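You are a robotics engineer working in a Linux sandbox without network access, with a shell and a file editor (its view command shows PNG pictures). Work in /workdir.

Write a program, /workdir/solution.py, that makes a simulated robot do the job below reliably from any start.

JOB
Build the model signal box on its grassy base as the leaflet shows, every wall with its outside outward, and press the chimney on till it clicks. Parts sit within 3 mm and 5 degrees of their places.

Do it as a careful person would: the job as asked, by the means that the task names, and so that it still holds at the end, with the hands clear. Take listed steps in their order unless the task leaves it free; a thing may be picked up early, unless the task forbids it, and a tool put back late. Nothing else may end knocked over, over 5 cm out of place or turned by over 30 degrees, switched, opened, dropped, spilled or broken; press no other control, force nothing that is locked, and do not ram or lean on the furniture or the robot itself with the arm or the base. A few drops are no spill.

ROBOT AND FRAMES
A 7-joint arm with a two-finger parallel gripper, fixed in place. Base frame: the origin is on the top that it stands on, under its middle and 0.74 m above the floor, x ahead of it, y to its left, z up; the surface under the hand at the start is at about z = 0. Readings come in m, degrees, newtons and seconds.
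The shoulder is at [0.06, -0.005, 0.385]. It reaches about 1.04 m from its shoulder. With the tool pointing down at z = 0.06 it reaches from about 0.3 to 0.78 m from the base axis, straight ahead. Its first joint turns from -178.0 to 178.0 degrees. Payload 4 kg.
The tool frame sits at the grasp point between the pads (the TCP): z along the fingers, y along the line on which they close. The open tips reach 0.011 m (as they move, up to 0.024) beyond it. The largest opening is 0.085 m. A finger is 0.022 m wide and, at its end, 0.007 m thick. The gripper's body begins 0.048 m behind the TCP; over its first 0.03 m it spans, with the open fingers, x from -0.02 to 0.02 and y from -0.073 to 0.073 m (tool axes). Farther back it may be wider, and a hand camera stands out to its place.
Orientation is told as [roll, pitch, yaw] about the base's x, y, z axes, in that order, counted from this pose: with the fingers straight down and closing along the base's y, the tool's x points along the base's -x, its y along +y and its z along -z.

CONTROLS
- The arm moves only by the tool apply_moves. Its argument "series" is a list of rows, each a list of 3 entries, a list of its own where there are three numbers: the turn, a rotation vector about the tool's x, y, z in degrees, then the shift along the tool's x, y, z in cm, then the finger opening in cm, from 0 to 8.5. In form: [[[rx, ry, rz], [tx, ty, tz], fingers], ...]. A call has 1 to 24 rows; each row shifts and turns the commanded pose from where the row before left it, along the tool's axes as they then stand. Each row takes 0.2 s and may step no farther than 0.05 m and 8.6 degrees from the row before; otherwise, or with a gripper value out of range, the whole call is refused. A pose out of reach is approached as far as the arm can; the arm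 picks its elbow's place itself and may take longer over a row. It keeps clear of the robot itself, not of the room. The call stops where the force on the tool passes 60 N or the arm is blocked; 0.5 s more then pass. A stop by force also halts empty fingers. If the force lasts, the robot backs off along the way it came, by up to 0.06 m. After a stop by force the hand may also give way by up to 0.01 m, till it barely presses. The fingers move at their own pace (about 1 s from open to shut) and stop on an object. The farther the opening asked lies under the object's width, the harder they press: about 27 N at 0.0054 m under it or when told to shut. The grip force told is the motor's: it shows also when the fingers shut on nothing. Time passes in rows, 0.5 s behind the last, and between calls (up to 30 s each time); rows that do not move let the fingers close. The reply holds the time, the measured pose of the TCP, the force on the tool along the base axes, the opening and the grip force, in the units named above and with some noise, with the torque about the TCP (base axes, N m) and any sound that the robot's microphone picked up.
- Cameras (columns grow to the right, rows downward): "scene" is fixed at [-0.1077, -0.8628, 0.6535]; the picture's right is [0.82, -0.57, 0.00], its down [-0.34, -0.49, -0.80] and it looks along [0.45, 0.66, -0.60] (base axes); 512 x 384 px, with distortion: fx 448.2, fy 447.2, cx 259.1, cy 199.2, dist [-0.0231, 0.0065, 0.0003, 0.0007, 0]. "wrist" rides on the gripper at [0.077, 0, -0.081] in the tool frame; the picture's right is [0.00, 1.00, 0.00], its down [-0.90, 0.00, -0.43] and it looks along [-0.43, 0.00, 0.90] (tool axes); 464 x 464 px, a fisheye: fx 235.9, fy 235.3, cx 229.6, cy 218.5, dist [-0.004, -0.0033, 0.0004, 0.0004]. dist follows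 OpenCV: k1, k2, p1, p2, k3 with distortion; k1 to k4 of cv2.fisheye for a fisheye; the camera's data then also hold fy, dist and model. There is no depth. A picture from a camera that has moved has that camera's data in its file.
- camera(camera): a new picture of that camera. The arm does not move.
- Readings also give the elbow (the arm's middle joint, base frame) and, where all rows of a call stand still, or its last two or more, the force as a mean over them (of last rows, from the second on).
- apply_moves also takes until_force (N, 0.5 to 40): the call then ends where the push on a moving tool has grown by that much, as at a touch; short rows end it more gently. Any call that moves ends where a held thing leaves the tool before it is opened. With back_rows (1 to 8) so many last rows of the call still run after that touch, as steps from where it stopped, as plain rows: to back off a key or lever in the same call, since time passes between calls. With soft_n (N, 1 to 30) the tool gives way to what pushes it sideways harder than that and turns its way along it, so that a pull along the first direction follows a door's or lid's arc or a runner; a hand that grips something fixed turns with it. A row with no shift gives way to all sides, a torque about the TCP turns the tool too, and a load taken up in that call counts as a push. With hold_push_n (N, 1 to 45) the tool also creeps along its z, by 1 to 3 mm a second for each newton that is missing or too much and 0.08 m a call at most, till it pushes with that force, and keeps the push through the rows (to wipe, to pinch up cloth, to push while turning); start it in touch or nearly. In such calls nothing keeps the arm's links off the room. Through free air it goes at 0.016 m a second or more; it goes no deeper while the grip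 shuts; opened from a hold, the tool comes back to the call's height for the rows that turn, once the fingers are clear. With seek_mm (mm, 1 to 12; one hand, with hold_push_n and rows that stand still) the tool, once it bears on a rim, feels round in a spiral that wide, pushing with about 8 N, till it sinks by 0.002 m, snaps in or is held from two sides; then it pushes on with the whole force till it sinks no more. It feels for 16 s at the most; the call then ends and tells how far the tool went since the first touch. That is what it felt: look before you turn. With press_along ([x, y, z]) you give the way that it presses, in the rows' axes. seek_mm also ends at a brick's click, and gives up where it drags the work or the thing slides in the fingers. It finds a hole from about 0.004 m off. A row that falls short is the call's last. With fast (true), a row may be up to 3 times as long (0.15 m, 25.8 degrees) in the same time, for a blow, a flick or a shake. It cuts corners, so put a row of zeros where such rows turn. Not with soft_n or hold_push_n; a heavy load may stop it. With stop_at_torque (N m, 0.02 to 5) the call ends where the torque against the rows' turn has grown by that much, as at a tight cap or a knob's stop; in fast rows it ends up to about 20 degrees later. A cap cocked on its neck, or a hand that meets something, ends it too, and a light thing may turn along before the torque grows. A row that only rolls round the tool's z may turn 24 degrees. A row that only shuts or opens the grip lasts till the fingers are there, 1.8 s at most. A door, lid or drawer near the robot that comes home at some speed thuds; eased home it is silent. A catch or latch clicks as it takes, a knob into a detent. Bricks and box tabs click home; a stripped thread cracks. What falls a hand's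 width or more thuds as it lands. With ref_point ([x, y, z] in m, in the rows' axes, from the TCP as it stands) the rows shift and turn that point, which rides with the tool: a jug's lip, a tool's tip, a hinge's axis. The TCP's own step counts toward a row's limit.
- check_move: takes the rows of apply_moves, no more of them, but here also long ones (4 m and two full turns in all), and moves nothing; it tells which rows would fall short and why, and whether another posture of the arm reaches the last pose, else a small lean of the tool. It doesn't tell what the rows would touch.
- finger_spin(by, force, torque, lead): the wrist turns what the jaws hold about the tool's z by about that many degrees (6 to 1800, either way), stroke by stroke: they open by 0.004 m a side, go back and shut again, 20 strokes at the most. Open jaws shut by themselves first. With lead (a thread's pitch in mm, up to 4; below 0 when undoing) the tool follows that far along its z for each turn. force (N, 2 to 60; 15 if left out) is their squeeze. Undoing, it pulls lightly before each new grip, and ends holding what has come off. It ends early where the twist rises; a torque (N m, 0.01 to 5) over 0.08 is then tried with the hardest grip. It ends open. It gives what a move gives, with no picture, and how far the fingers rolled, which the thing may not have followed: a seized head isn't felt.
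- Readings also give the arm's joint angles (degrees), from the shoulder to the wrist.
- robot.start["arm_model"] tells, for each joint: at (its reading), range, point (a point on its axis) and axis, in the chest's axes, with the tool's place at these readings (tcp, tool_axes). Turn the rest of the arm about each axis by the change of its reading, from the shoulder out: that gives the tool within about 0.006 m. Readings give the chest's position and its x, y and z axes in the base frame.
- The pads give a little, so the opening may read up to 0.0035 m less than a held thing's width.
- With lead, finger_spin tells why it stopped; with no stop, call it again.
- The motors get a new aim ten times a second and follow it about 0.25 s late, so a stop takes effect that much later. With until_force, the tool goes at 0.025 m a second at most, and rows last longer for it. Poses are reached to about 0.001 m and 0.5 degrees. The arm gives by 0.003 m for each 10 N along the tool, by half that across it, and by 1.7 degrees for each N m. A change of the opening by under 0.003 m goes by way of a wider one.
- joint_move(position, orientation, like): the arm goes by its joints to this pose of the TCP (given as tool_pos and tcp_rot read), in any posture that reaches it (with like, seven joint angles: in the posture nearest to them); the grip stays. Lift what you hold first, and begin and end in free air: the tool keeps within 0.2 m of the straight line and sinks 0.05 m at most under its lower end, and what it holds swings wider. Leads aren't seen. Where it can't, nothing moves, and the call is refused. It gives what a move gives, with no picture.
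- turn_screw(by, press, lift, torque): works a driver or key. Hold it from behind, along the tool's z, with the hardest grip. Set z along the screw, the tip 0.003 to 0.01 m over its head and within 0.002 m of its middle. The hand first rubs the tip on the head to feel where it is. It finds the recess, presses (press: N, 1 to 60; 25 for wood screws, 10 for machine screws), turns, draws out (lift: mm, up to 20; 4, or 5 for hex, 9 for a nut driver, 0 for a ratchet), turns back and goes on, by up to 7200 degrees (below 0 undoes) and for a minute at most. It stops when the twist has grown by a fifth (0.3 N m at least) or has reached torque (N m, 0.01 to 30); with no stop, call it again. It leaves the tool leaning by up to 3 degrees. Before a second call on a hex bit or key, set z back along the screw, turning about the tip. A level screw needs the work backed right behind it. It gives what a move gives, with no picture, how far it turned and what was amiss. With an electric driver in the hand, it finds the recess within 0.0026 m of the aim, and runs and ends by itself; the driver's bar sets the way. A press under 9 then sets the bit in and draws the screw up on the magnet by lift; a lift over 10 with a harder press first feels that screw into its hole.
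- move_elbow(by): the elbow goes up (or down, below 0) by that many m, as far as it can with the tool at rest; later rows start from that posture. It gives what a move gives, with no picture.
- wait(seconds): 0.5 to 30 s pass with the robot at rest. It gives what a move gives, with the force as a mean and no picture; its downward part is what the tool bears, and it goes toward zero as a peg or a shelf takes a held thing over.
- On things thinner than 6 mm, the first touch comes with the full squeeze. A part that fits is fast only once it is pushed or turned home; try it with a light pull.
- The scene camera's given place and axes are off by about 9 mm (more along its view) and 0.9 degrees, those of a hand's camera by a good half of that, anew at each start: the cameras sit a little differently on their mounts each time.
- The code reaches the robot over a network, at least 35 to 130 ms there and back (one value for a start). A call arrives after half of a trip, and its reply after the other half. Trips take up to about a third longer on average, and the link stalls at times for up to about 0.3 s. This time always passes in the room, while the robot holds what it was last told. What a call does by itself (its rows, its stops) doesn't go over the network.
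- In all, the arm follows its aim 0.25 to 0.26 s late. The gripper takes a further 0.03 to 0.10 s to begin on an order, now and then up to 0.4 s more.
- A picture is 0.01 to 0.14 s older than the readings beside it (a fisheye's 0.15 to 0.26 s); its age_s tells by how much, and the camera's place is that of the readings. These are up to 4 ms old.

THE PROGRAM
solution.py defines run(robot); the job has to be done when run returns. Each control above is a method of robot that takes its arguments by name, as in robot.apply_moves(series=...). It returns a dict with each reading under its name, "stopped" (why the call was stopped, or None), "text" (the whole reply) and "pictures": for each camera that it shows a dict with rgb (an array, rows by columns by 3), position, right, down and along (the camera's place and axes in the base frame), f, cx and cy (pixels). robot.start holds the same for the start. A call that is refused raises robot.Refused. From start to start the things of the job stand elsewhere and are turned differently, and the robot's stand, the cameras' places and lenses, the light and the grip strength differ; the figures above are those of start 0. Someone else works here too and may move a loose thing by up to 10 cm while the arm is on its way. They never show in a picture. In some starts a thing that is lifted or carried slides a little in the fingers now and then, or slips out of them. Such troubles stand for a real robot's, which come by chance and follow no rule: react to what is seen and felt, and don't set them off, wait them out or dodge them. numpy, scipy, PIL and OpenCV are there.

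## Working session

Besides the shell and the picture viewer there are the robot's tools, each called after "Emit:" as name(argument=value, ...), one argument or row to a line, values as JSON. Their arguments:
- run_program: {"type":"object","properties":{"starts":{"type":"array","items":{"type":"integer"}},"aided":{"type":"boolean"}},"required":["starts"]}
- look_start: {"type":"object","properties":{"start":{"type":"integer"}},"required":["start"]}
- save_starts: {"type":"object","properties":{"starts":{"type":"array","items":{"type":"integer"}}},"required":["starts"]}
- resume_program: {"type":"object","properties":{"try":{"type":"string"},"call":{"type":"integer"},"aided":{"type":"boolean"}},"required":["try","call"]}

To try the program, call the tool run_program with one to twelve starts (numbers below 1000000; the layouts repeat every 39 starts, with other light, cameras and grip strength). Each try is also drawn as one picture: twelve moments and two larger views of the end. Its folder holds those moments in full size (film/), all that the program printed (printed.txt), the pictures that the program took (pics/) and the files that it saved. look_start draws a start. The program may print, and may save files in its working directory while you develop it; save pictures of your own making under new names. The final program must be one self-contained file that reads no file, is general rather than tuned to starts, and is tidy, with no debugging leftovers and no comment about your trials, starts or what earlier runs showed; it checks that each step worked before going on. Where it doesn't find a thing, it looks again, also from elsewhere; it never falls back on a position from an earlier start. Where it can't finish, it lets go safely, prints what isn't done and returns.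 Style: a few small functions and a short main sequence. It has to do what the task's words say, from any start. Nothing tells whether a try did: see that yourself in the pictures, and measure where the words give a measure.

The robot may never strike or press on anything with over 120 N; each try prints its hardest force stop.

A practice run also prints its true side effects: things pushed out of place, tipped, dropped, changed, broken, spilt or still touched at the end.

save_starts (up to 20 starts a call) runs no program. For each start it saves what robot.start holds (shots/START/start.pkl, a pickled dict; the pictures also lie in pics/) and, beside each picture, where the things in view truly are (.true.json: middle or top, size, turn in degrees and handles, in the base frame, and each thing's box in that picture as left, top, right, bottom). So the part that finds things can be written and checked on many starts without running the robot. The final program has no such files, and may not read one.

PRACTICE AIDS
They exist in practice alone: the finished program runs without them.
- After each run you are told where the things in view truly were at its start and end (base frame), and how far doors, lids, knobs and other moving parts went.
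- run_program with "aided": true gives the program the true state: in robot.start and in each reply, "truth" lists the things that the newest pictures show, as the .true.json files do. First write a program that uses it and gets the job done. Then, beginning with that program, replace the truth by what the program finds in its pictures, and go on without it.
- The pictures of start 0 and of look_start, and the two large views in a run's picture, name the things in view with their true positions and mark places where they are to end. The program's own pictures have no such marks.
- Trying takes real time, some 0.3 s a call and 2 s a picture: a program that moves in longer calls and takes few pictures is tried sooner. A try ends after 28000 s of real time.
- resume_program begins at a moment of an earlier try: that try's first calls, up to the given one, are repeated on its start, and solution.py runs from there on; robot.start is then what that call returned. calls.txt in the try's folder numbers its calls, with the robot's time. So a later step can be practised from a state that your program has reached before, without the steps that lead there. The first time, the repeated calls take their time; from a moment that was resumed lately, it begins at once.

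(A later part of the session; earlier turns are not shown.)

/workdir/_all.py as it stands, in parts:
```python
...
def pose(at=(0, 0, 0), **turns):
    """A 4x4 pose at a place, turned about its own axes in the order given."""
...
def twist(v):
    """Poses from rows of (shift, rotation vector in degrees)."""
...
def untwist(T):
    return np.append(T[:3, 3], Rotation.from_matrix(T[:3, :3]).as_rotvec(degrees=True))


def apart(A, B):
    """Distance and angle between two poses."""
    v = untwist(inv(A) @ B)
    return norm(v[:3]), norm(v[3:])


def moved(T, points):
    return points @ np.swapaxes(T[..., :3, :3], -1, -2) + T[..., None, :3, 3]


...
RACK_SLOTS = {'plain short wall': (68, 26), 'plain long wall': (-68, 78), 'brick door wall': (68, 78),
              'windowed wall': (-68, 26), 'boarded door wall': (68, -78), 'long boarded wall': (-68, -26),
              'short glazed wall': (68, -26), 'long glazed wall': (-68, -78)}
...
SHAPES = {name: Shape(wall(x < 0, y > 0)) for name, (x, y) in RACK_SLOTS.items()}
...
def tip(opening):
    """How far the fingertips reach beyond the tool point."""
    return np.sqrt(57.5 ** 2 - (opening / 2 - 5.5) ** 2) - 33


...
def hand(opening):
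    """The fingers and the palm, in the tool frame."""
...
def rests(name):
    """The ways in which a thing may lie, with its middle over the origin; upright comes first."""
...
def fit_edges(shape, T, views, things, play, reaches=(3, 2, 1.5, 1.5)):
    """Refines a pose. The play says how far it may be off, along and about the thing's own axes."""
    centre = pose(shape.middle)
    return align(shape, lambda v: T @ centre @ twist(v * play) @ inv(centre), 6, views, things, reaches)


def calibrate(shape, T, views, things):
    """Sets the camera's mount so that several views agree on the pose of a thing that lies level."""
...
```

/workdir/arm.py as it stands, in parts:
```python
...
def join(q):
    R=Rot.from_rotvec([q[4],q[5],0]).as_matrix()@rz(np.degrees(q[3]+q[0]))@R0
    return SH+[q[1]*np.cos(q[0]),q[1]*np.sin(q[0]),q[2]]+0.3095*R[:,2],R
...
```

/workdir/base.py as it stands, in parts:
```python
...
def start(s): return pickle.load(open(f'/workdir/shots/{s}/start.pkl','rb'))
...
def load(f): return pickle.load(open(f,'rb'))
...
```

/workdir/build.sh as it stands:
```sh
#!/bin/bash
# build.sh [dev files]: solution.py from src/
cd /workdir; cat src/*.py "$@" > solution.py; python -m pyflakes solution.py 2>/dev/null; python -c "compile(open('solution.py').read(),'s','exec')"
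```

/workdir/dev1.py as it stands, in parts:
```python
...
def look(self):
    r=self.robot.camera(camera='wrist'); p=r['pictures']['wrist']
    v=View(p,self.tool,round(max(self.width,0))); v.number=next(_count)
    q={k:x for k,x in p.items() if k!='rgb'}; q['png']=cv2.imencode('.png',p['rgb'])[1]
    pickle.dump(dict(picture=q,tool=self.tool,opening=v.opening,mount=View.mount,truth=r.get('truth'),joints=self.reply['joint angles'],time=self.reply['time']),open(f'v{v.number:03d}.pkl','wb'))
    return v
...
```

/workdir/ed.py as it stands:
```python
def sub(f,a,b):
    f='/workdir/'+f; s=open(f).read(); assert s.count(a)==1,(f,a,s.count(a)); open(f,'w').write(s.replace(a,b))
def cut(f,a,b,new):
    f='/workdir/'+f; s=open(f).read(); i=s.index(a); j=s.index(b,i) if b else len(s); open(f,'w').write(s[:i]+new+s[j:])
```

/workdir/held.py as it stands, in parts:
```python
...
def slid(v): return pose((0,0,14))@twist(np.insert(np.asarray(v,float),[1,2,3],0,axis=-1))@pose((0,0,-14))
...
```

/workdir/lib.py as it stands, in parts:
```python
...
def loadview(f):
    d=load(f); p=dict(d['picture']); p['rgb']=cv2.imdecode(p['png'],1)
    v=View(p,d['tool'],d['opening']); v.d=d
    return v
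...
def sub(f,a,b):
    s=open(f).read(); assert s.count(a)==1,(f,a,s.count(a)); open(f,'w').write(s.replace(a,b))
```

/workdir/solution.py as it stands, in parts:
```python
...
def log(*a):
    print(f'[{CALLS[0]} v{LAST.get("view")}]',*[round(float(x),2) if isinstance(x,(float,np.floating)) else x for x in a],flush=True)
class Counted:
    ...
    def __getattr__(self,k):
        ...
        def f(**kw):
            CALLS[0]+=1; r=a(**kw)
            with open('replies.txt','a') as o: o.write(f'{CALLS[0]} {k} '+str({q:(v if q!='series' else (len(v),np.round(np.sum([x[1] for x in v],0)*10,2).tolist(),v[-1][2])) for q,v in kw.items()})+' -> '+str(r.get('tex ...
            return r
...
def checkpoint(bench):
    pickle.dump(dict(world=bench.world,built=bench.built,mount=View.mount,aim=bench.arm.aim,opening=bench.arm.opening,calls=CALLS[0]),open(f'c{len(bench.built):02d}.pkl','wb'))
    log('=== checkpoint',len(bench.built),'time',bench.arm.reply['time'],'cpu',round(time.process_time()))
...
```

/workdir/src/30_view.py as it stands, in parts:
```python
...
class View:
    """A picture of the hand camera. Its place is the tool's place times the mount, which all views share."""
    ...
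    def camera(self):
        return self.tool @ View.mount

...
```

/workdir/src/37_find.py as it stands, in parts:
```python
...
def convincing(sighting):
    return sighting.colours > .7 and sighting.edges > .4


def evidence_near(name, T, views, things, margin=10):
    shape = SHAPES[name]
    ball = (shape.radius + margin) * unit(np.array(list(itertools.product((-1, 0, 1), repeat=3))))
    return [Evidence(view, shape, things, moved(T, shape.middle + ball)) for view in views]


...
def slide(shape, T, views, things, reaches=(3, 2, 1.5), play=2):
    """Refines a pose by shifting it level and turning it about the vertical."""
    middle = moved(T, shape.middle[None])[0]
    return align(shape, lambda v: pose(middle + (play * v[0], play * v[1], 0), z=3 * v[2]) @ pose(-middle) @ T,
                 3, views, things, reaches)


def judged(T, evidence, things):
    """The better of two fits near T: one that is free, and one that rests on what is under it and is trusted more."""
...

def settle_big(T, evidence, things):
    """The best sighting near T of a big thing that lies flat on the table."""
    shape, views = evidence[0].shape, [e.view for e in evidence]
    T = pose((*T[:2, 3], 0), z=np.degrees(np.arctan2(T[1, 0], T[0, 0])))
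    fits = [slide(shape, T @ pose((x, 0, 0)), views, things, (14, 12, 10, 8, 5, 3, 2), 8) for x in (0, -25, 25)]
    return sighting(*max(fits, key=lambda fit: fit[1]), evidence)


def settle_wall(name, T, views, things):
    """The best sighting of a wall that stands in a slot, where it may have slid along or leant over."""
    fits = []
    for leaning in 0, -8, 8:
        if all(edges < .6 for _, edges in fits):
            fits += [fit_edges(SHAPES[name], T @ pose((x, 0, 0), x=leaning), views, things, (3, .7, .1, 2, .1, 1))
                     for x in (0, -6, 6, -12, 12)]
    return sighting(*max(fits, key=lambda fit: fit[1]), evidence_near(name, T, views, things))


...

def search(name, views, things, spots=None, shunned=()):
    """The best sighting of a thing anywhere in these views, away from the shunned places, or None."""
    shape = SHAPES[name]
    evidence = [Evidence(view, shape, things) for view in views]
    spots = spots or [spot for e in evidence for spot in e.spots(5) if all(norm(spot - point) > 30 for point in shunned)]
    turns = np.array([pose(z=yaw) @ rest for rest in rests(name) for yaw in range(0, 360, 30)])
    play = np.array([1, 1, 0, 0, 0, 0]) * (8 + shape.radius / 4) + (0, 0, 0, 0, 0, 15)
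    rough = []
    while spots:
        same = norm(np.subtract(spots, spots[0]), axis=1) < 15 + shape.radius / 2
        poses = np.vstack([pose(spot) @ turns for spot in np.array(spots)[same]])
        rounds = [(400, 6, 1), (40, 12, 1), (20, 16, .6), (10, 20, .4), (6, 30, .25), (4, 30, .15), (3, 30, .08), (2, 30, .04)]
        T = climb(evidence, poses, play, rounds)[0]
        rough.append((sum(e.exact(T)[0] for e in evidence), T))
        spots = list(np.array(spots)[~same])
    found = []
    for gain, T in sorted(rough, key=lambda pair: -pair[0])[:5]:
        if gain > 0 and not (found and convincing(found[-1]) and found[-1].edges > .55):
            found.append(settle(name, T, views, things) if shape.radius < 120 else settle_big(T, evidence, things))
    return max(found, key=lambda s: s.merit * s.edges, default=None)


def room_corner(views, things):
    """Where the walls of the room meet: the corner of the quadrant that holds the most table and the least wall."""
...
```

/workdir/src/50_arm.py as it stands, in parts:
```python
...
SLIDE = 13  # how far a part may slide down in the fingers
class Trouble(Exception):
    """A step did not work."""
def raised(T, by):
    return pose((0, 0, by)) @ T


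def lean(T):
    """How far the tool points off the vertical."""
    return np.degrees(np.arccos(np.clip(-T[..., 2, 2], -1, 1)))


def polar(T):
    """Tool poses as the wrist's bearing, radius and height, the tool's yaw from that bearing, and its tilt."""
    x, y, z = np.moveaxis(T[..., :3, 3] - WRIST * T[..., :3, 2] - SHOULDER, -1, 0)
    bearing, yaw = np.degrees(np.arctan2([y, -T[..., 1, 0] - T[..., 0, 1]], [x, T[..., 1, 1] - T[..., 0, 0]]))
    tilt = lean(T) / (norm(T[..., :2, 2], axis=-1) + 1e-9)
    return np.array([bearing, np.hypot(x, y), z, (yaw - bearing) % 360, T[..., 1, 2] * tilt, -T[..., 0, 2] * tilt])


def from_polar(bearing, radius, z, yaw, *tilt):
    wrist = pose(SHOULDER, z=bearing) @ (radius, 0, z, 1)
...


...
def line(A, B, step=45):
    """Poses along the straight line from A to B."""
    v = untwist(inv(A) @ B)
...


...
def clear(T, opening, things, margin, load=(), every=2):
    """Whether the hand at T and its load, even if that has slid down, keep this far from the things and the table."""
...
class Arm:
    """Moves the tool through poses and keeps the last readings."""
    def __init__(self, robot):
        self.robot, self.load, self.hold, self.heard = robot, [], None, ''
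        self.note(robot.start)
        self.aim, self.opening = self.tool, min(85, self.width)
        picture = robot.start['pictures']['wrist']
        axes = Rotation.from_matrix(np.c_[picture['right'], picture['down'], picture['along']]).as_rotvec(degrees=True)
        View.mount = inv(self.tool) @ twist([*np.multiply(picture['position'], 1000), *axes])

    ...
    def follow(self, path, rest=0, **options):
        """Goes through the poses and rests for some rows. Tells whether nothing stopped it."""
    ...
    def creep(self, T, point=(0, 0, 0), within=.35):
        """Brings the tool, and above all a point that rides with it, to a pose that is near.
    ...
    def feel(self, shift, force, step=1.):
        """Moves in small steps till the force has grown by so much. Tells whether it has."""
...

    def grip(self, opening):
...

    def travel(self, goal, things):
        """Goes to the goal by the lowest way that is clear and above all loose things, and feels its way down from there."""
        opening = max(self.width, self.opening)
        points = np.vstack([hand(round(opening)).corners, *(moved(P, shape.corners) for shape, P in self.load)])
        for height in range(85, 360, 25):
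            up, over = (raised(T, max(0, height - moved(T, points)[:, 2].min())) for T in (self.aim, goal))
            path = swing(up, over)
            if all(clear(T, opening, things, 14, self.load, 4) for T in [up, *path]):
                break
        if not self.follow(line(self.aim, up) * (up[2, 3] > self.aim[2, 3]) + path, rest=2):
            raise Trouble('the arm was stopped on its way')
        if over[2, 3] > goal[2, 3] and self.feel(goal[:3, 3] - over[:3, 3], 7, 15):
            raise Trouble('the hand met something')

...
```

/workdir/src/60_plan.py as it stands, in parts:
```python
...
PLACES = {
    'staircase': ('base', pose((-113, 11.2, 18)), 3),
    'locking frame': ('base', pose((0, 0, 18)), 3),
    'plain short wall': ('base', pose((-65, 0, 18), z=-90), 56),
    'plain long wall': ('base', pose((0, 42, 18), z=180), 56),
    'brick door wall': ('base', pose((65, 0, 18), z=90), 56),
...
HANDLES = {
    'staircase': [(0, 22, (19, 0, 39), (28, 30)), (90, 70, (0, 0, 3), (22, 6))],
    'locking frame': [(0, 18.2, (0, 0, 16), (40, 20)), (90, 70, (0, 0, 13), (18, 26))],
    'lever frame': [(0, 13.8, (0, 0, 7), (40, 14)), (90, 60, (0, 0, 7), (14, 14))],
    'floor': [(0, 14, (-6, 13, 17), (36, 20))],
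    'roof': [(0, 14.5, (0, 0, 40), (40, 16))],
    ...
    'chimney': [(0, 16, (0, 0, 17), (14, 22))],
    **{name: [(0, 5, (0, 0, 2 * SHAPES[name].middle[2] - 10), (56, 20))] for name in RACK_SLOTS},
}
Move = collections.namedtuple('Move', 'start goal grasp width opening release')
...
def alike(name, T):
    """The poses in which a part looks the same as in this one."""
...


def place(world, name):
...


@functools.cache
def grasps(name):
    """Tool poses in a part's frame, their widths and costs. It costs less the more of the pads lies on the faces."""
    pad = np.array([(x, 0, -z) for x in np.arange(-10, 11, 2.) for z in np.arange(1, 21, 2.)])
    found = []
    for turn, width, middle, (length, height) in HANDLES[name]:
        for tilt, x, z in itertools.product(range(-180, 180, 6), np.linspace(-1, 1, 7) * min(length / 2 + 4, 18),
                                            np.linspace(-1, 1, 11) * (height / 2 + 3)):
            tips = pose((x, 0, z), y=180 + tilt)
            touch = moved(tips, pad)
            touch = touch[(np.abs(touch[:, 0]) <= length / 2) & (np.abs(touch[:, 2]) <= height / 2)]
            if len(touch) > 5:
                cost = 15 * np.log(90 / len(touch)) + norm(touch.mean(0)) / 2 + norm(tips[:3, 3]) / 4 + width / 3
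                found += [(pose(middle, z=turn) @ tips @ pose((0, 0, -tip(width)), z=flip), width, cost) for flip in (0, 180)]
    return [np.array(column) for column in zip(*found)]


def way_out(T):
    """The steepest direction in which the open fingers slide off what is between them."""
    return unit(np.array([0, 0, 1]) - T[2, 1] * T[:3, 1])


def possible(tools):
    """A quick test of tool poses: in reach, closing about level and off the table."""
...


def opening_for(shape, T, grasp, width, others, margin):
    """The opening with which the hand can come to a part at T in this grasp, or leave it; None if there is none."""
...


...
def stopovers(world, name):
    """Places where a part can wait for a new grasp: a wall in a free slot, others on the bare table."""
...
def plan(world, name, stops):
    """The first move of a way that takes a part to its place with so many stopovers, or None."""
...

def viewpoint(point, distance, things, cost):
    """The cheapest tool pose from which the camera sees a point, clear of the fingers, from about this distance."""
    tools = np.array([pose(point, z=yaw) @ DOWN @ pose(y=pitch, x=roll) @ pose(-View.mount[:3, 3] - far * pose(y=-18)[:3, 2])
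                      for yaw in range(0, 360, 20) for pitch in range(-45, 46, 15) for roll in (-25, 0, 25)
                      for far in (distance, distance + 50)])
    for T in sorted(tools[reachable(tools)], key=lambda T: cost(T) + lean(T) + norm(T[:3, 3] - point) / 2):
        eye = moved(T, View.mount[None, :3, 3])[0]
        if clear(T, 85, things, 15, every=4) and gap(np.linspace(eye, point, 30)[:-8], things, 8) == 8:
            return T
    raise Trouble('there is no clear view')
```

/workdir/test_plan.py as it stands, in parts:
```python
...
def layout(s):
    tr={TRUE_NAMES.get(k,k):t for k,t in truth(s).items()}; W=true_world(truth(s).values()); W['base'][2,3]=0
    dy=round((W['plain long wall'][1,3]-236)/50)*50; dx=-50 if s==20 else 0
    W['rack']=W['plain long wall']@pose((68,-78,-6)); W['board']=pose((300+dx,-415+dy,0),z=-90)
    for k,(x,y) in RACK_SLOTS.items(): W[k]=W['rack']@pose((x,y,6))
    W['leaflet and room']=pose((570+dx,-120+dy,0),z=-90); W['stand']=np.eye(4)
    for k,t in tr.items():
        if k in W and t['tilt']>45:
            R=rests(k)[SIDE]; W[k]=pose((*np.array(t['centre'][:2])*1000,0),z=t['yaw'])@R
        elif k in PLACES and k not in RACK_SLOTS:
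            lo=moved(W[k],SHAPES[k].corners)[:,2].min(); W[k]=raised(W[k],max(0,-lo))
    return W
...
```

```bash
cd /workdir && python - <<'E'
from ed import *
sub('src/50_arm.py',"""        if not self.follow(line(self.aim, up) * (up[2, 3] > self.aim[2, 3]) + path, rest=2):
""","""        if not self.follow(path if up[2, 3] == self.aim[2, 3] else line(self.aim, up) + path, rest=2):
""")
sub('src/60_plan.py',"(0, 22, (19, 0, 39), (28, 30))","(0, 22, (10, 0, 35), (28, 24))")
sub('src/60_plan.py',"2 * SHAPES[name].middle[2] - 10), (56, 20))]","2 * SHAPES[name].middle[2] - 14), (56, 28))]")
cut('src/60_plan.py',"def grasps(name):","def way_out","""def grasps(name):
    \"\"\"Tool poses in a part's frame, their widths and costs. It is best if much of the pads touches, over the centre of mass.\"\"\"
    pad = np.array([(x, 0, -z) for x in np.arange(-10, 11, 2.) for z in np.arange(1, 29, 2.)])
    found = []
    for turn, width, middle, (length, height) in HANDLES[name]:
        handle = pose(middle, z=turn)
        centre = moved(inv(handle), SHAPES[name].centre[None])[0]
        for tilt, x, z in itertools.product(range(-180, 180, 6), np.linspace(-1, 1, 7) * min(length / 2 + 4, 18),
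                                            np.linspace(-1, 1, 11) * (height / 2 + 3)):
            tips = pose((x, 0, z), y=180 + tilt)
            touch = moved(tips, pad)
            touch = touch[(np.abs(touch[:, 0]) <= length / 2) & (np.abs(touch[:, 2]) <= height / 2)]
            if len(touch) > 5:
                cost = 15 * np.log(len(pad) / len(touch)) + np.abs(touch.mean(0) - centre) @ (.8, 0, .2) + np.hypot(x, z) / 5
                found += [(handle @ tips @ pose((0, 0, -tip(width)), z=flip), width, cost + width / 3) for flip in (0, 180)]
    return [np.array(column) for column in zip(*found)]


""")
sub('src/60_plan.py',"def viewpoint(","""def redirected(world, name, move, goals):
    \"\"\"The move of a held part, changed to end at the first of these goals that its grasp allows.\"\"\"
    for goal in goals:
        release = possible(goal @ move.grasp) and opening_for(SHAPES[name], goal, move.grasp, move.width, things(world), 1.5)
        if release:
            return move._replace(goal=goal, release=release)
    raise Trouble('the hand cannot take it there')


def viewpoint(""")
open('src/70_work.py','w').write('''

# ---------------------------------------------------------------- keeping track of things

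SURVEY = (-10, 400), (-50, 600), (-80, 420), (-45, 340), (25, 400), (60, 400)
LOOSE = 'base', 'leaflet', 'rack', 'floor', 'roof', 'board', 'staircase', 'locking frame', 'lever frame', 'chimney', 'stove'


class Bench:
    """The arm, the poses of the things that are known, which thing carries which, and the parts that are in place."""

    def __init__(self, robot):
        self.arm, self.world, self.carrier, self.built = Arm(robot), {'stand': np.eye(4)}, {}, []
        self.move = None

    def things(self, *without):
        return things(self.world, *without)

    def middle(self, name):
        return moved(self.world[name], SHAPES[name].middle[None])[0]

    def riders(self, name):
        return [rider for other, under in self.carrier.items() if under == name for rider in (other, *self.riders(other))]

    def update(self, name, T):
        """Notes a new pose. What stands on the thing goes along."""
        for rider in self.riders(name):
            self.world[rider] = T @ inv(self.world[name]) @ self.world[rider]
        self.world[name] = T

    def forget(self, name):
        self.world.pop(name, None)
        self.carrier.pop(name, None)

    def look_at(self, point, distance, earlier=()):
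        """A picture of a point, from a place near the hand but away from those of the earlier views."""
        def cost(T):
            eye = moved(T, View.mount[None, :3, 3])[0]
            spacing = min([110] + [norm(eye - view.camera[:3, 3]) for view in earlier])
            return abs(polar(T)[3] - polar(self.arm.aim)[3]) / 3 - 2 * spacing

        self.arm.opening = 85
        self.arm.travel(viewpoint(point, distance, self.things(), cost), self.things())
        return self.arm.look()

    def look_round(self, turn):
        """Pictures of the whole table from above, from other places at each turn."""
        views = []
        for bearing, radius in SURVEY:
            self.arm.travel(from_polar(bearing + (0, -12, 10)[turn % 3], radius, 245, (90, 130, 240)[turn % 3], 0, 0), self.things())
            views.append(self.arm.look())
        return views

    def stays(self, name, views, least=.35):
        """Whether a thing is still about where it was; its pose is then refined."""
        T, edges = slide(SHAPES[name], self.world[name], views, self.things(name), (3, 2, 1.5, 1.5))
        if edges > least:
            self.update(name, T)
        return edges > least

    def seek(self, name, views, shunned=()):
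        """Searches these views for a thing and tells whether it was found. A doubtful find does where none is known."""
        others = self.things(name, *self.riders(name))
        found = search('full rack' if name == 'rack' else name, views, others, shunned)
        if found and (convincing(found) or name not in self.world or (self.riders(name) and found.colours > .7)):
            self.update(name, found.pose)
            return True
        return False


def take_stock(bench, views):
    """Searches these views for the things that are not known yet, or that are no longer where they were."""
    world = bench.world
    for name in LOOSE:
        if name in bench.built or (bench.arm.load and bench.arm.load[0][0] is SHAPES[name]):
            continue
        new = name not in world
        if new or slide(SHAPES[name], world[name], views, bench.things(name))[1] < .3:
            bench.seek(name, views)
        if new and name == 'rack' and name in world:
            world.update({wall: world[name] @ pose((x, y, 6)) for wall, (x, y) in RACK_SLOTS.items()})
            bench.carrier.update(dict.fromkeys(RACK_SLOTS, name))
        if new and name == 'board' and {'board', 'floor'} < set(world):
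            world[name] = min((world[name] @ pose(z=turn) for turn in (0, 180)),
                              key=lambda T: norm((T @ pose((-45, -48, 0)) - world['floor'])[:2, 3]))


def get_ready(bench):
    """Sets the camera's mount on the base, and finds the things on the table."""
    mount = View.mount
    for turn in range(4):
        bench.world, View.mount = {'stand': np.eye(4)}, mount
        views, close = bench.look_round(turn), []
        bench.world['room'] = room_corner(views, bench.things())
        if bench.seek('base', views) and bench.seek('leaflet', views):
            while len(close) < 4:
                close.append(bench.look_at(bench.world['base'][:3, 3] + (0, 0, 50), 200, close))
            bench.world['base'], edges = calibrate(SHAPES['base'], bench.world['base'], close + views, bench.things('base'))
            if edges > .5:
                bench.forget('leaflet')
                return take_stock(bench, views)
    raise Trouble('the base is not to be seen clearly')


def sight(bench, name, views):
    """Refines a part's pose from close views. Tells whether it is there."""
    standing = name in RACK_SLOTS and name in bench.carrier
    found = (settle_wall if standing else settle)(name, bench.world[name], views, bench.things(name))
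    there = found.edges > .4 and found.colours > (0 if standing else .7)
    if there:
        bench.world[name] = found.pose
    return there


def locate(bench, name):
    """Makes sure of a part's pose with close views, and gives these. Where it isn't, the search goes farther and farther."""
    refuted = []
    for turn in range(6):
        views, was = [], bench.world.get(name)
        while was is not None and len(views) < 2:
            views.append(bench.look_at(bench.middle(name), 130 + SHAPES[name].radius / 2, views))
            if sight(bench, name, views):
                return views
        if views:
            refuted.append(bench.middle(name))
        if turn % 2 or not views or not bench.seek(name, views):
            views = bench.look_round(turn)
            take_stock(bench, views)
            if name not in bench.carrier or apart(was, bench.world[name])[0] < 3:
                bench.forget(name)
                bench.seek(name, views, refuted[1:])
        else:
            bench.carrier.pop(name, None)
    raise Trouble('it is nowhere to be seen')


# ---------------------------------------------------------------- handling parts

HOVER = 76
NUDGES = (0, 0), (0, 0), (.8, 0), (-.8, 0), (0, .8), (0, -.8), (1.5, 0), (-1.5, 0), (0, 1.5), (0, -1.5)


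def pick(bench, name, move, views):
    """Takes a part as the move says, and lifts it."""
    arm, others = bench.arm, bench.things(name)
    tool, arm.opening = move.start @ move.grasp, float(move.opening)
    arm.travel(pose(way_out(tool) * 45) @ tool, bench.things())
    views = [*views, arm.look()]
    found = (settle_wall(name, move.start, views, others) if name in RACK_SLOTS and name in bench.carrier
             else judged(move.start, evidence_near(name, move.start, views, others), others))
    if found.edges < .35 or np.greater(apart(found.pose, move.start), (8, 10)).any():
        raise Trouble('it is not where it was')
    bench.world[name], tool = found.pose, found.pose @ move.grasp
    arm.creep(pose(way_out(tool) * 32) @ tool, within=.7)
    if arm.feel(tool[:3, 3] - arm.tool[:3, 3], 5, 4):
        raise Trouble('the fingers met something')
    arm.creep(tool, within=.6)
    arm.grip(0)
    if abs(arm.width - move.width) > 2.5:
        arm.grip(move.opening)
        raise Trouble('the fingers missed it')
    grasp = move.grasp @ twist(untwist(inv(tool) @ arm.tool) * (1, 0, 1, 0, 1, 0))
    arm.load, bench.move = [(SHAPES[name], inv(grasp))], move._replace(start=found.pose, grasp=grasp)
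    bench.forget(name)
    if not arm.follow(line(arm.aim, raised(arm.aim, 15), 5) + [raised(arm.aim, 40)]):
        raise Trouble('it does not lift')


def lookouts(move, aside):
    """Tool poses from which the camera sees the goal of a held part."""
    for height in HOVER, HOVER + 50:
        tools = [raised(move.goal, height) @ pose(z=turn) @ move.grasp @ pose((-aside, 0, 0)) for turn in (0, 40, -40, 80, -80)]
        yield next(filter(reachable, tools), raised(move.goal, height) @ move.grasp)


def approach(bench, name, host):
    """Carries the held part towards its goal, and makes sure of the pose of the thing that is to take it."""
    seat = inv(bench.world[host]) @ bench.move.goal
    for turn in range(3):
        views = []
        for tool in lookouts(bench.move, 100 if SHAPES[name].radius > 80 else 0):
            bench.arm.travel(tool, bench.things())
            views.append(bench.arm.look())
            if bench.stays(host, views):
                bench.move = bench.move._replace(goal=bench.world[host] @ seat)
                return
        take_stock(bench, bench.look_round(turn))
        bench.move = redirected(bench.world, name, bench.move, [bench.world[host] @ seat])
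    raise Trouble(f'the {host} is not to be seen clearly')


def lower(arm, goal, grasp, entry):
    """Lowers the held part towards its goal till it touches. Gives the height that is left, if it has not slid."""
    seat, foot = goal @ grasp, inv(grasp)[:3, 3]
    height = arm.tool[2, 3] - seat[2, 3]
    for low, step, force in (entry + SLIDE + 3, 8, 5), (entry + 3, 1, 3), (entry - 4, 1, 4), (SLIDE + 2, 4, 6), (-4, 1, 4):
        if low < height - .5:
            if height > entry:
                arm.creep(raised(seat, height), foot, .35 if step == 1 else 1)
            if arm.feel((0, 0, low - height), force, step):
                return arm.tool[2, 3] - seat[2, 3]
            height = low
    raise Trouble('there is nothing under it')


def insert(arm, goal, grasp, entry):
    """Feels the held part into its seat. As it may have slid in the fingers, a touch beside the seat tells the rim's height."""
    def again(x, y, height):
        arm.follow(line(arm.aim, raised(arm.aim, height + 3 - (arm.tool - goal @ grasp)[2, 3])))
        return lower(arm, goal @ pose((x, y, 0)), grasp, entry)

    first, inside = lower(arm, goal, grasp, entry), min(entry / 2, 22)
    if first < inside:
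        return
    if entry < 20:
        rim = again(4, 4, first + entry)
        inside = max(inside, rim - entry / 2)
    elif first > entry - 3:
        rim = first
    else:
        raise Trouble('it jams')
    if not any(again(x, y, max(rim, first)) < inside for x, y in NUDGES):
        raise Trouble('it does not go in')


def press(arm, till_click):
    """Pushes the held part home."""
    for force in (8, 14, 20, 28) if till_click else (7,):
        arm.feel((0, 0, -8), force)
        if not till_click or 'snap' in arm.heard or 'click' in arm.heard:
            return
    raise Trouble('it does not click')


def put(bench, name, final):
    """Takes the held part to its goal, which is its place or a stopover, and lets go there."""
    arm = bench.arm
    host, _, entry = PLACES[name] if final else ('rack', None, 9) if name in RACK_SLOTS else (None, None, 0)
    if host:
        approach(bench, name, host)
    goal, grasp, arm.heard = bench.move.goal, bench.move.grasp, ''
    if np.greater(apart(arm.aim, raised(goal @ grasp, HOVER)), (8, 3)).any():
        arm.travel(raised(goal @ grasp, HOVER), bench.things())
    if host:
        insert(arm, goal, grasp, entry)
        press(arm, final and name == 'chimney')
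        bench.carrier[name] = host
    else:
        lower(arm, goal, grasp, entry)
    bench.world[name] = goal
    arm.grip(bench.move.release)
    bench.move = None
    arm.follow(line(arm.aim, raised(arm.aim, 30), 8) + [raised(arm.aim, 60)], rest=2)


def seated(bench, name):
    """Whether a picture from where the hand is shows the part just as it should sit."""
    view = bench.arm.look()
    T, edges = fit_edges(SHAPES[name], bench.world[name], [view], bench.things(name), (1, 1, .2, .5, .2, .7))
    if edges > .42:
        bench.world[name] = T
    return edges > .42 and in_place(bench.world, name)


def in_place(world, name):
    middle = pose(SHAPES[name].middle)
    return any(np.less(apart(world[name] @ middle, T @ middle), (2, 3 + 5 * (name == 'stove'))).all()
               for T in alike(name, place(world, name)))


def recover(bench, name, turn):
    """After trouble: backs off, looks round, and sets the part down if it is still in the hand."""
    arm, move = bench.arm, bench.move
    arm.follow([], rest=2)
    held = arm.tool @ inv(move.grasp) if move else None
    if move and arm.width < 1.5:
        arm.load, bench.move = [], None
        bench.world[name] = raised(held, move.start[2, 3] - held[2, 3])
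        if name in RACK_SLOTS and apart(bench.world[name], move.start)[0] < 3:
            bench.carrier[name] = 'rack'
    arm.feel((0, 0, 40), 10, 10)
    take_stock(bench, bench.look_round(turn))
    if arm.load:
        rest = pose() if move.goal[2, 2] > .9 else max(rests(name), key=lambda T: T[2, :3] @ move.goal[2, :3])
        waits = [T @ rest for T in stopovers({**bench.world, name: held}, name)]
        bench.move = redirected(bench.world, name, move, waits)
        put(bench, name, False)


def advance(bench, name):
    """Makes one move with a part. Tells whether it is in its place now."""
    views = locate(bench, name)
    if in_place(bench.world, name):
        return True
    for stops in range(3):
        move = plan(bench.world, name, stops)
        if move:
            pick(bench, name, move, views)
            put(bench, name, not stops)
            return not stops and seated(bench, name)
    raise Trouble('there is no way to take it')


def build_in(bench, name):
    """Takes a part to its place, starting over after trouble."""
    trouble = None
    for turn in range(12):
        try:
            if trouble:
                recover(bench, name, turn)
            trouble = None
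            if advance(bench, name):
                bench.carrier[name] = PLACES[name][0]
                return bench.built.append(name)
        except Trouble as error:
            trouble = error
            print(f'{name}: {trouble}')
    raise Trouble(f'the {name} is not in its place')


def withdraw(arm):
    """Lets go of whatever is held, at the first touch below it, and lifts the hand clear."""
    if arm.load:
        arm.load = []
        arm.feel((0, 0, -arm.tool[2, 3]), 4, 3)
        arm.grip(arm.width + 10)
    arm.feel((0, 0, 100), 10, 20)


def run(robot):
    bench = Bench(robot)
    try:
        get_ready(bench)
        for name in PLACES:
            build_in(bench, name)
    except (Trouble, robot.Refused) as trouble:
        print(f'Stopped: {trouble}. Not done:', ', '.join(name for name in PLACES if name not in bench.built))
    withdraw(bench.arm)
''')
sub('src/37_find.py',"def search(name, views, things, spots=None, shunned=()):","def search(name, views, things, shunned=()):")
sub('src/37_find.py',"spots = spots or [spot","spots = [spot")
E
cat > dev_common.py <<'E'


import pickle, time, traceback, sys
np.set_printoptions(suppress=True,linewidth=250,precision=2)
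CALLS=[0]; LAST={}
def short(x):
    if isinstance(x,Sighting): return f'S(c{x.colours:.2f} e{x.edges:.2f} {untwist(x.pose)})'
    if isinstance(x,Move): return f'Move(grasp {untwist(x.grasp)} w{x.width} o{x.opening} r{x.release} lean {lean(x.start@x.grasp):.0f}/{lean(x.goal@x.grasp):.0f} goal {untwist(x.goal)})'
    if isinstance(x,np.ndarray) and x.shape==(4,4): return str(untwist(x))
    if isinstance(x,(float,np.floating)): return f'{x:.2f}'
    if isinstance(x,tuple): return '('+', '.join(map(short,x))+')'
    if isinstance(x,Shape): return [k for k,S in SHAPES.items() if S is x][0]
    if isinstance(x,list): return f'[{len(x)}]'
    return str(x)
def log(*a):
    print(f'[{CALLS[0]} v{LAST.get("view")}]',*map(short,a),file=open('log.txt','a'))
class Counted:
    def __init__(self,robot): self._r=robot
    def __getattr__(self,k):
        a=getattr(self._r,k)
        if k in('start','Refused'): return a
        def f(**kw):
            CALLS[0]+=1; r=a(**kw); LAST['time']=r.get('time',LAST.get('time'))
            if r.get('heard'): log('HEARD',r['heard'])
            if r.get('stopped') and 'as much as was asked' not in str(r['stopped']): log('STOPPED',r['stopped'])
            with open('replies.txt','a') as o: o.write(f'{CALLS[0]} {k} '+str({q:(v if q!='series' else (len(v),np.round(np.sum([x[1] for x in v],0)*10,2).tolist(),v[-1][2])) for q,v in kw.items()})+' -> '+re.sub(r'(joint angles|elbow|chest|joints allow)[^|]*\|?','',str(r.get('text')).replace('\n',' | '))[:700]+'\n')
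            return r
        return f
import re
_count=itertools.count(); SEEN={}
def look(self):
    r=self.robot.camera(camera='wrist'); p=r['pictures']['wrist']
    v=View(p,self.tool,round(max(self.width,0)),self.load); v.number=LAST['view']=next(_count); b=LAST['bench']
    q={k:x for k,x in p.items() if k!='rgb'}; q['png']=cv2.imencode('.png',p['rgb'])[1]
    pickle.dump(dict(picture=q,tool=self.tool,opening=round(max(self.width,0)),load=[(short(S),T) for S,T in self.load],mount=View.mount,truth=r.get('truth'),time=LAST.get('time'),world=dict(b.world),built=list(b.built),carrier=dict(b.carrier)),open(f'v{v.number:03d}.pkl','wb'))
    return v
Arm.look=look
def traced(name,show,owner=None):
    f=getattr(owner,name) if owner else globals()[name]
    def g(*a,**k):
        try: r=f(*a,**k)
        except Trouble as e: log(name,*[a[i] for i in show],'TROUBLE',e); raise
        if sys._getframe(1).f_code.co_name not in('settle','<genexpr>','<listcomp>','judged','settle_big','settle_wall','search','plan') or name=='lower': log(name,*[a[i] for i in show],'->',r)
        return r
    setattr(owner,name,g) if owner else globals().__setitem__(name,g)
for n,show in dict(search=[0],settle=[0],settle_wall=[0],judged=[],slide=[0],fit_edges=[0],calibrate=[],plan=[1,2],lower=[],press=[],pick=[1],put=[1,2],seated=[1],recover=[1],redirected=[1],room_corner=[]).items(): traced(n,show)
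_build_in=build_in
def build_in(bench,name):
    pickle.dump(dict(world=bench.world,built=bench.built,carrier=bench.carrier,mount=View.mount,aim=bench.arm.aim,opening=bench.arm.opening,calls=CALLS[0]),open(f'c{len(bench.built):02d}.pkl','wb'))
    log('=====',len(bench.built),name,'time',LAST.get('time'),'cpu',round(time.process_time()))
    if name not in bench.built: _build_in(bench,name)
_init=Bench.__init__
def __init(self,robot): LAST['bench']=self; _init(self,robot)
Bench.__init__=__init
_print=print
def print(*a,**k):
    if 'file' not in k: log('PRINT',*a)
    _print(*a,**k)
_run=run
def run(robot):
    robot=Counted(robot)
    try: _run(robot)
    except Exception: traceback.print_exc(file=open('log.txt','a')); print('CRASH',repr(sys.exc_info()[1]))
    log('===== end time',LAST.get('time'),'cpu',round(time.process_time())); LAST['bench'].arm.look()
E
sed -i "s/v=View(p,d\['tool'\],d\['opening'\]); v.d=d/v=View(p,d['tool'],d['opening'],[(SHAPES[k],T) for k,T in d.get('load',[])]); v.d=d/" lib.py
./build.sh dev_common.py; sed -i "s/W\['leaflet and room'\]=pose((570+dx,-120+dy,0),z=-90);/W['leaflet']=pose((570+dx,-120+dy,0),z=-90); W['room']=pose((660+dx,590+dy,0));/" test_plan.py
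(python test_plan.py $(seq 0 2 38) > o1 2>&1 &); python test_plan.py $(seq 1 2 37) > o2 2>&1; sleep 20; cat o1 o2 | sort -n
```

```text
0: boarded door 24/24 o12/12;  10
1: staircase 24/24 o7/7; windowed wal 24/24 o12/12; long glazed  24/24 o12/12;  9
2: boarded door 24/24 o12/12;  3
3:  3
4: boarded door 24/24 o12/12;  3
5: boarded door 24/24 o12/12;  4
6: boarded door* 24/24 o12/12;  5
7: stove* 48/42 o12/12; boarded door 24/24 o12/12;  4
8:  2
9: boarded door 24/24 o12/12;  4
10: plain short  6/6 o12/12 3s; boarded door 36/36 o12/12; short glazed 30/30 o12/12;  5
11:  3
12:  3
13: boarded door 24/24 o12/12;  3
14: boarded door* 30/30 o12/12; long boarded* 0/0 o12/12; short glazed 24/24 o12/7;  3
15:  2
16: boarded door 24/24 o12/12;  4
17: windowed wal 24/24 o12/12; !!lever frame: no grasp long glazed  24/24 o12/12;  8
18: staircase* 36/54 o12/12;  3
19: staircase* 30/30 o7/12; boarded door 24/24 o12/12;  2
20: !!boarded door wall: no grasp  7
21: boarded door* 24/24 o12/12; long boarded* 0/0 o12/12;  3
22:  3
23: boarded door 30/30 o12/12; short glazed 24/24 o12/7;  3
24: !!stove: no grasp boarded door* 24/24 o12/12;  3
25: boarded door 48/48 o12/12; chimney* 60/30 o7/12;  4
26: boarded door 24/24 o12/12;  4
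27: staircase* 36/54 o12/12;  3
28: boarded door 24/24 o12/12;  3
29: windowed wal 24/24 o12/12; lever frame* 60/30 o12/12; long glazed  24/24 o12/12;  4
30: boarded door 24/24 o12/12;  3
31: locking fram* 54/36 o12/12; plain short  24/24 o12/12 3s; boarded door 24/24 o12/12;  5
32: boarded door 30/30 o12/12; short glazed 24/24 o12/7;  2
33: staircase 24/24 o12/12; windowed wal 24/24 o12/12; long glazed  24/24 o12/12; chimney* 60/30 o7/12;  3
34: locking fram* 0/0 o12/12; locking fram* 42/48 o12/12; boarded door 30/30 o12/12; short glazed 24/24 o12/7;  4
35: boarded door 30/30 o12/12; short glazed 24/24 o12/7;  3
36:  3
37: lever frame* 0/0 o12/12; lever frame* 36/54 o12/12; boarded door 24/24 o12/12;  5
38: boarded door 24/24 o12/12;  4
```

Emit:
run_program(
  starts=[1,5,12,3],
  aided=true,
)

```text
start 1: the program ran to its end; ended at 1266 s after 846 calls; force stops 0; side effects: none; picture: runs/014_start1/film.png
truly, at the start (base frame, m): grassy kit base middle [0.301, 0.074, 0.04], turned -88.0 degrees; windowed long brick wall middle [0.305, 0.421, 0.034], turned -87.0 degrees; plain long brick wall middle [0.357, 0.423, 0.034], turned -87.0 degrees; plain short brick wall middle [0.312, 0.285, 0.034], turned -87.0 degrees; brick door wall middle [0.364, 0.287, 0.034], turned -87.0 degrees; long glazed wall middle [0.201, 0.416, 0.031], turned -87.0 degrees; long boarded wall middle [0.253, 0.418, 0.031], turned -87.0 degrees; boarded door wall middle [0.208, 0.28, 0.031], turned -87.0 degrees; short glazed wall middle [0.26, 0.282, 0.031], turned -87.0 degrees; locking frame middle [0.407, -0.201, 0.019], turned -164.0 degrees; cabin floor middle [0.252, -0.17, 0.041], turned -90.0 degrees; lever frame middle [0.176, -0.373, 0.017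], turned -87.0 degrees; round stove middle [0.382, -0.319, 0.024], turned -112.0 degrees; slate roof middle [0.07, -0.233, 0.024], turned 90.0 degrees; brick staircase middle [0.141, -0.104, 0.037], turned -38.0 degrees; brick chimney middle [0.413, -0.005, 0.018], turned 102.0 degrees
truly, at the end (base frame, m): grassy kit base middle [0.301, 0.074, 0.04], turned -88.0 degrees; windowed long brick wall middle [0.26, 0.037, 0.046], turned -88.0 degrees; plain long brick wall middle [0.344, 0.039, 0.046], turned 92.0 degrees; brick door wall middle [0.304, -0.027, 0.046], turned 2.0 degrees; long glazed wall middle [0.259, 0.036, 0.105], turned -88.0 degrees; short glazed wall middle [0.303, -0.027, 0.105], turned 2.0 degrees; cabin floor middle [0.301, 0.038, 0.102], turned -88.0 degrees; slate roof middle [0.3, 0.038, 0.148], turned -88.0 degrees; brick staircase middle [0.31, 0.151, 0.049], turned -88.0 degrees; brick chimney middle [0.333, -0.003, 0.167], turned 91.0 degrees; signal box leaflet middle [0.57, 0.08, 0.133], turned -90.0 degrees; fittings board middle [0.3, -0.215, 0.007], turned -90.0 degrees
plain long wall: it does not go in
boarded door wall: it does not go in

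start 5: the program ran to its end; ended at 844 s after 537 calls; force stops 0; side effects: none; picture: runs/014_start5/film.png
truly, at the start (base frame, m): grassy kit base middle [0.302, -0.12, 0.04], turned -80.0 degrees; windowed long brick wall middle [0.311, 0.236, 0.034], turned -90.0 degrees; plain long brick wall middle [0.363, 0.236, 0.034], turned -90.0 degrees; plain short brick wall middle [0.311, 0.1, 0.034], turned -90.0 degrees; brick door wall middle [0.363, 0.1, 0.034], turned -90.0 degrees; long glazed wall middle [0.207, 0.236, 0.031], turned -90.0 degrees; long boarded wall middle [0.259, 0.236, 0.031], turned -90.0 degrees; boarded door wall middle [0.207, 0.1, 0.031], turned -90.0 degrees; short glazed wall middle [0.259, 0.1, 0.031], turned -90.0 degrees; locking frame middle [0.27, -0.631, 0.013], turned -71.0 degrees; cabin floor middle [0.252, -0.37, 0.041], turned -90.0 degrees; lever frame middle [0.454, -0.501, 0.02], turned -84.0 degrees; round stove middle [0.091, -0.436, 0.018], turned -30.0 degrees; slate roof middle [0.393, -0.375, 0.03], turned -90.0 degrees; brick staircase middle [0.316, -0.516, 0.037], turned -180.0 degrees; brick chimney middle [0.279, -0.569, 0.018], turned -128.0 degrees
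truly, at the end (base frame, m): grassy kit base middle [0.302, -0.12, 0.04], turned -80.0 degrees; windowed long brick wall middle [0.266, -0.162, 0.046], turned -80.0 degrees; plain long brick wall middle [0.349, -0.148, 0.046], turned 100.0 degrees; brick door wall middle [0.319, -0.219, 0.046], turned 10.0 degrees; long glazed wall middle [0.266, -0.162, 0.105], turned -80.0 degrees; short glazed wall middle [0.319, -0.22, 0.105], turned 10.0 degrees; cabin floor middle [0.308, -0.156, 0.102], turned -80.0 degrees; lever frame middle [0.287, -0.151, 0.094], turned -80.0 degrees; slate roof middle [0.308, -0.156, 0.148], turned -80.0 degrees; brick staircase middle [0.3, -0.042, 0.049], turned -80.0 degrees; brick chimney middle [0.347, -0.192, 0.167], turned 10.0 degrees; signal box leaflet middle [0.545, -0.022, 0.133], turned -95.0 degrees; fittings board middle [0.3, -0.415, 0.007], turned -90.0 degrees

start 12: the program ran to its end; ended at 1081 s after 664 calls; force stops 0; side effects: none; picture: runs/014_start12/film.png
truly, at the start (base frame, m): grassy kit base middle [0.306, -0.064, 0.04], turned -93.0 degrees; windowed long brick wall middle [0.311, 0.286, 0.034], turned -90.0 degrees; plain long brick wall middle [0.363, 0.286, 0.034], turned -90.0 degrees; plain short brick wall middle [0.311, 0.15, 0.034], turned -90.0 degrees; brick door wall middle [0.363, 0.15, 0.034], turned -90.0 degrees; long glazed wall middle [0.207, 0.286, 0.031], turned -90.0 degrees; long boarded wall middle [0.259, 0.286, 0.031], turned -90.0 degrees; boarded door wall middle [0.207, 0.15, 0.031], turned -90.0 degrees; short glazed wall middle [0.259, 0.15, 0.031], turned -90.0 degrees; locking frame middle [0.072, -0.494, 0.013], turned -48.0 degrees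; cabin floor middle [0.373, -0.545, 0.031], turned -177.0 degrees; lever frame middle [0.219, -0.309, 0.02], turned 37.0 degrees; round stove middle [0.292, -0.226, 0.018], turned 47.0 degrees; slate roof middle [0.37, -0.317, 0.03], turned -7.0 degrees; brick staircase middle [0.08, -0.308, 0.031], turned -158.0 degrees; brick chimney middle [0.252, -0.241, 0.024], turned 109.0 degrees
truly, at the end (base frame, m): grassy kit base middle [0.306, -0.064, 0.04], turned -93.0 degrees; windowed long brick wall middle [0.262, -0.098, 0.046], turned -93.0 degrees; plain long brick wall middle [0.346, -0.101, 0.046], turned 87.0 degrees; brick door wall middle [0.301, -0.165, 0.046], turned -3.0 degrees; long glazed wall middle [0.263, -0.098, 0.105], turned -93.0 degrees; short glazed wall middle [0.301, -0.165, 0.105], turned -3.0 degrees; cabin floor middle [0.305, -0.1, 0.102], turned -93.0 degrees; slate roof middle [0.305, -0.1, 0.148], turned -93.0 degrees; brick staircase middle [0.321, 0.012, 0.049], turned -93.0 degrees; brick chimney middle [0.335, -0.144, 0.167], turned 177.0 degrees; signal box leaflet middle [0.57, -0.07, 0.133], turned -90.0 degrees; fittings board middle [0.3, -0.365, 0.007], turned -90.0 degrees
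locking frame: it has slipped

start 3: the program ran to its end; ended at 964 s after 443 calls; force stops 0; side effects: none; picture: runs/014_start3/film.png
truly, at the start (base frame, m): grassy kit base middle [0.342, -0.124, 0.04], turned -87.0 degrees; windowed long brick wall middle [0.31, 0.238, 0.034], turned -90.0 degrees; plain long brick wall middle [0.362, 0.239, 0.034], turned -90.0 degrees; plain short brick wall middle [0.31, 0.102, 0.034], turned -90.0 degrees; brick door wall middle [0.362, 0.103, 0.034], turned -90.0 degrees; long glazed wall middle [0.206, 0.238, 0.031], turned -90.0 degrees; long boarded wall middle [0.258, 0.238, 0.031], turned -90.0 degrees; boarded door wall middle [0.206, 0.102, 0.031], turned -90.0 degrees; short glazed wall middle [0.258, 0.102, 0.031], turned -90.0 degrees; locking frame middle [0.219, -0.528, 0.019], turned 153.0 degrees; cabin floor middle [0.385, -0.58, 0.032], turned -102.0 degrees; lever frame middle [0.078, -0.429, 0.014], turned -133.0 degrees; round stove middle [0.209, -0.621, 0.018], turned 107.0 degrees; slate roof middle [0.393, -0.375, 0.03], turned -90.0 degrees; brick staircase middle [0.181, -0.234, 0.031], turned 95.0 degrees; brick chimney middle [0.099, -0.298, 0.018], turned 137.0 degrees
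truly, at the end (base frame, m): grassy kit base middle [0.342, -0.124, 0.04], turned -87.0 degrees; windowed long brick wall middle [0.31, 0.238, 0.034], turned -90.0 degrees; plain long brick wall middle [0.362, 0.239, 0.034], turned -90.0 degrees; plain short brick wall middle [0.45, -0.278, 0.013], turned -93.0 degrees; brick door wall middle [0.362, 0.103, 0.034], turned -90.0 degrees; long glazed wall middle [0.206, 0.238, 0.031], turned -90.0 degrees; long boarded wall middle [0.258, 0.238, 0.031], turned -90.0 degrees; boarded door wall middle [0.206, 0.102, 0.031], turned -90.0 degrees; short glazed wall middle [0.258, 0.102, 0.031], turned -90.0 degrees; locking frame middle [0.343, -0.16, 0.031], turned 93.0 degrees; cabin floor middle [0.385, -0.58, 0.032], turned -102.0 degrees; lever frame middle [0.078, -0.429, 0.014], turned -133.0 degrees; round stove middle [0.209, -0.621, 0.018], turned 107.0 degrees; slate roof middle [0.35, -0.371, 0.03], turned -95.0 degrees; brick staircase middle [0.349, -0.047, 0.049], turned -87.0 degrees; brick chimney middle [0.099, -0.298, 0.018], turned 137.0 degrees
plain short wall: the hand met something
plain short wall: it has slipped
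plain short wall: the fingers missed it
plain short wall: there is no way to take it
plain short wall: there is no way to take it
plain short wall: there is no way to take it
plain short wall: there is no way to take it
plain short wall: there is no way to take it
plain short wall: it is nowhere to be seen
plain short wall: there is no way to take it
plain short wall: there is no way to take it
plain short wall: the arm was stopped on its way
Stopped: the plain short wall is not in its place. Not done: plain short wall, plain long wall, brick door wall, windowed wall, floor, stove, lever frame, boarded door wall, long boarded wall, short glazed wall, long glazed wall, roof, chimney
```

```bash
cd /workdir; sed -n '/===== 2/,$p' runs/014_start3/log.txt | grep -v "slide " | cut -c1-220 | head -60
```

```text
[89 v17] ===== 2 plain short wall time 174.80 cpu 61
[92 v18] settle_wall plain short wall -> S(c2.89 e0.78 [310.04 102.38   6.     0.17  -0.15 -89.98])
[92 v18] plan plain short wall 0 -> Move(grasp [ 18.     0.    52.82 180.     0.     0.  ] w5 o17 r17 lean 0/0 goal [ 339.78  -95.37   18.     -0.     -0.   -176.85])
[94 v19] settle_wall plain short wall -> S(c2.85 e0.75 [309.94 102.4    6.03   0.04  -0.   -89.93])
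[99 v19] pick plain short wall -> None
[101 v19] put plain short wall True TROUBLE the hand met something
[101 v19] PRINT plain short wall: the hand met something
[106 v20] HEARD thud
[106 v20] STOPPED stopped in row 8: the held thing left the tool; the commanded pose is now the measured one
[106 v20] recover plain short wall TROUBLE it has slipped
[106 v20] PRINT plain short wall: it has slipped
[122 v26] search roof -> S(c3.41 e0.75 [ 349.71 -371.25    6.      0.      0.    -94.96])
[122 v26] recover plain short wall -> None
[125 v27] settle plain short wall -> S(c0.76 e0.54 [ 411.97 -358.94   10.74    3.26   26.05   86.46])
[125 v27] plan plain short wall 0 -> Move(grasp [ 18.     0.    52.82   0.   180.     0.  ] w5 o17 r17 lean 24/0 goal [ 339.78  -95.37   18.     -0.     -0.   -176.85])
[128 v28] judged -> S(c0.35 e0.66 [ 409.29 -359.69   10.12    4.88   28.23   86.2 ])
[133 v28] pick plain short wall TROUBLE the fingers missed it
[133 v28] PRINT plain short wall: the fingers missed it
[147 v34] recover plain short wall -> None
[150 v35] settle plain short wall -> S(c1.00 e0.55 [ 358.61 -342.89    3.7    71.45   65.79   65.79])
[150 v35] plan plain short wall 0 -> None
[150 v35] plan plain short wall 1 -> None
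[150 v35] plan plain short wall 2 -> None
[150 v35] PRINT plain short wall: there is no way to take it
[164 v41] recover plain short wall -> None
[167 v42] settle plain short wall -> S(c0.83 e0.46 [ 359.86 -346.21    2.18   76.47   64.36   71.59])
[167 v42] plan plain short wall 0 -> None
[167 v42] plan plain short wall 1 -> None
[167 v42] plan plain short wall 2 -> None
[167 v42] PRINT plain short wall: there is no way to take it
[183 v48] recover plain short wall -> None
[186 v49] settle plain short wall -> S(c0.35 e0.26 [ 354.79 -357.56    8.51   68.97   69.75   69.74])
[189 v50] settle plain short wall -> S(c0.61 e0.25 [ 354.33 -356.23    8.51   68.63   70.29   70.31])
[189 v50] search plain short wall -> S(c1.84 e0.74 [ 420.13 -272.38    8.48   69.23   64.8    67.49])
[192 v51] settle plain short wall -> S(c0.00 e0.00 [ 439.7  -311.28  -16.94  -83.82   15.17  -22.19])
[195 v52] settle plain short wall -> S(c0.15 e0.27 [ 410.04 -272.1     7.77   68.4    63.41   69.67])
[207 v58] search plain short wall -> S(c0.63 e0.57 [ 416.8  -324.74    8.5    65.65  -74.65  -74.65])
[210 v59] settle plain short wall -> S(c0.43 e0.40 [ 418.13 -328.91    8.51   66.22  -73.84  -73.83])
[213 v60] settle plain short wall -> S(c2.03 e0.44 [ 358.32 -322.58    3.1    68.91   69.26   68.16])
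[213 v60] plan plain short wall 0 -> None
[213 v60] plan plain short wall 1 -> None
[213 v60] plan plain short wall 2 -> None
[213 v60] PRINT plain short wall: there is no way to take it
[227 v66] recover plain short wall -> None
[230 v67] settle plain short wall -> S(c2.01 e0.56 [ 425.13 -320.66   -0.65   78.94  -63.05  -74.87])
[230 v67] plan plain short wall 0 -> None
[230 v67] plan plain short wall 1 -> None
[230 v67] plan plain short wall 2 -> None
[230 v67] PRINT plain short wall: there is no way to take it
[244 v73] recover plain short wall -> None
[247 v74] settle plain short wall -> S(c0.76 e0.42 [ 363.22 -315.03    3.7    73.93   61.48   61.48])
[247 v74] plan plain short wall 0 -> None
[247 v74] plan plain short wall 1 -> None
[247 v74] plan plain short wall 2 -> None
[247 v74] PRINT plain short wall: there is no way to take it
[263 v80] recover plain short wall -> None
[266 v81] settle plain short wall -> S(c0.39 e0.47 [ 390.44 -340.94    7.95   -2.18 -129.9  -121.42])
[269 v82] settle plain short wall -> S(c0.39 e0.61 [ 357.26 -323.11    3.1    68.6    69.73   68.64])
[269 v82] search plain short wall -> S(c2.09 e0.45 [ 473.87 -276.12    8.14   65.84  -73.15  -70.14])
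[272 v83] settle plain short wall -> S(c0.00 e0.00 [ 448.6  -276.35  -16.84  -62.16  -72.28   55.96])
```

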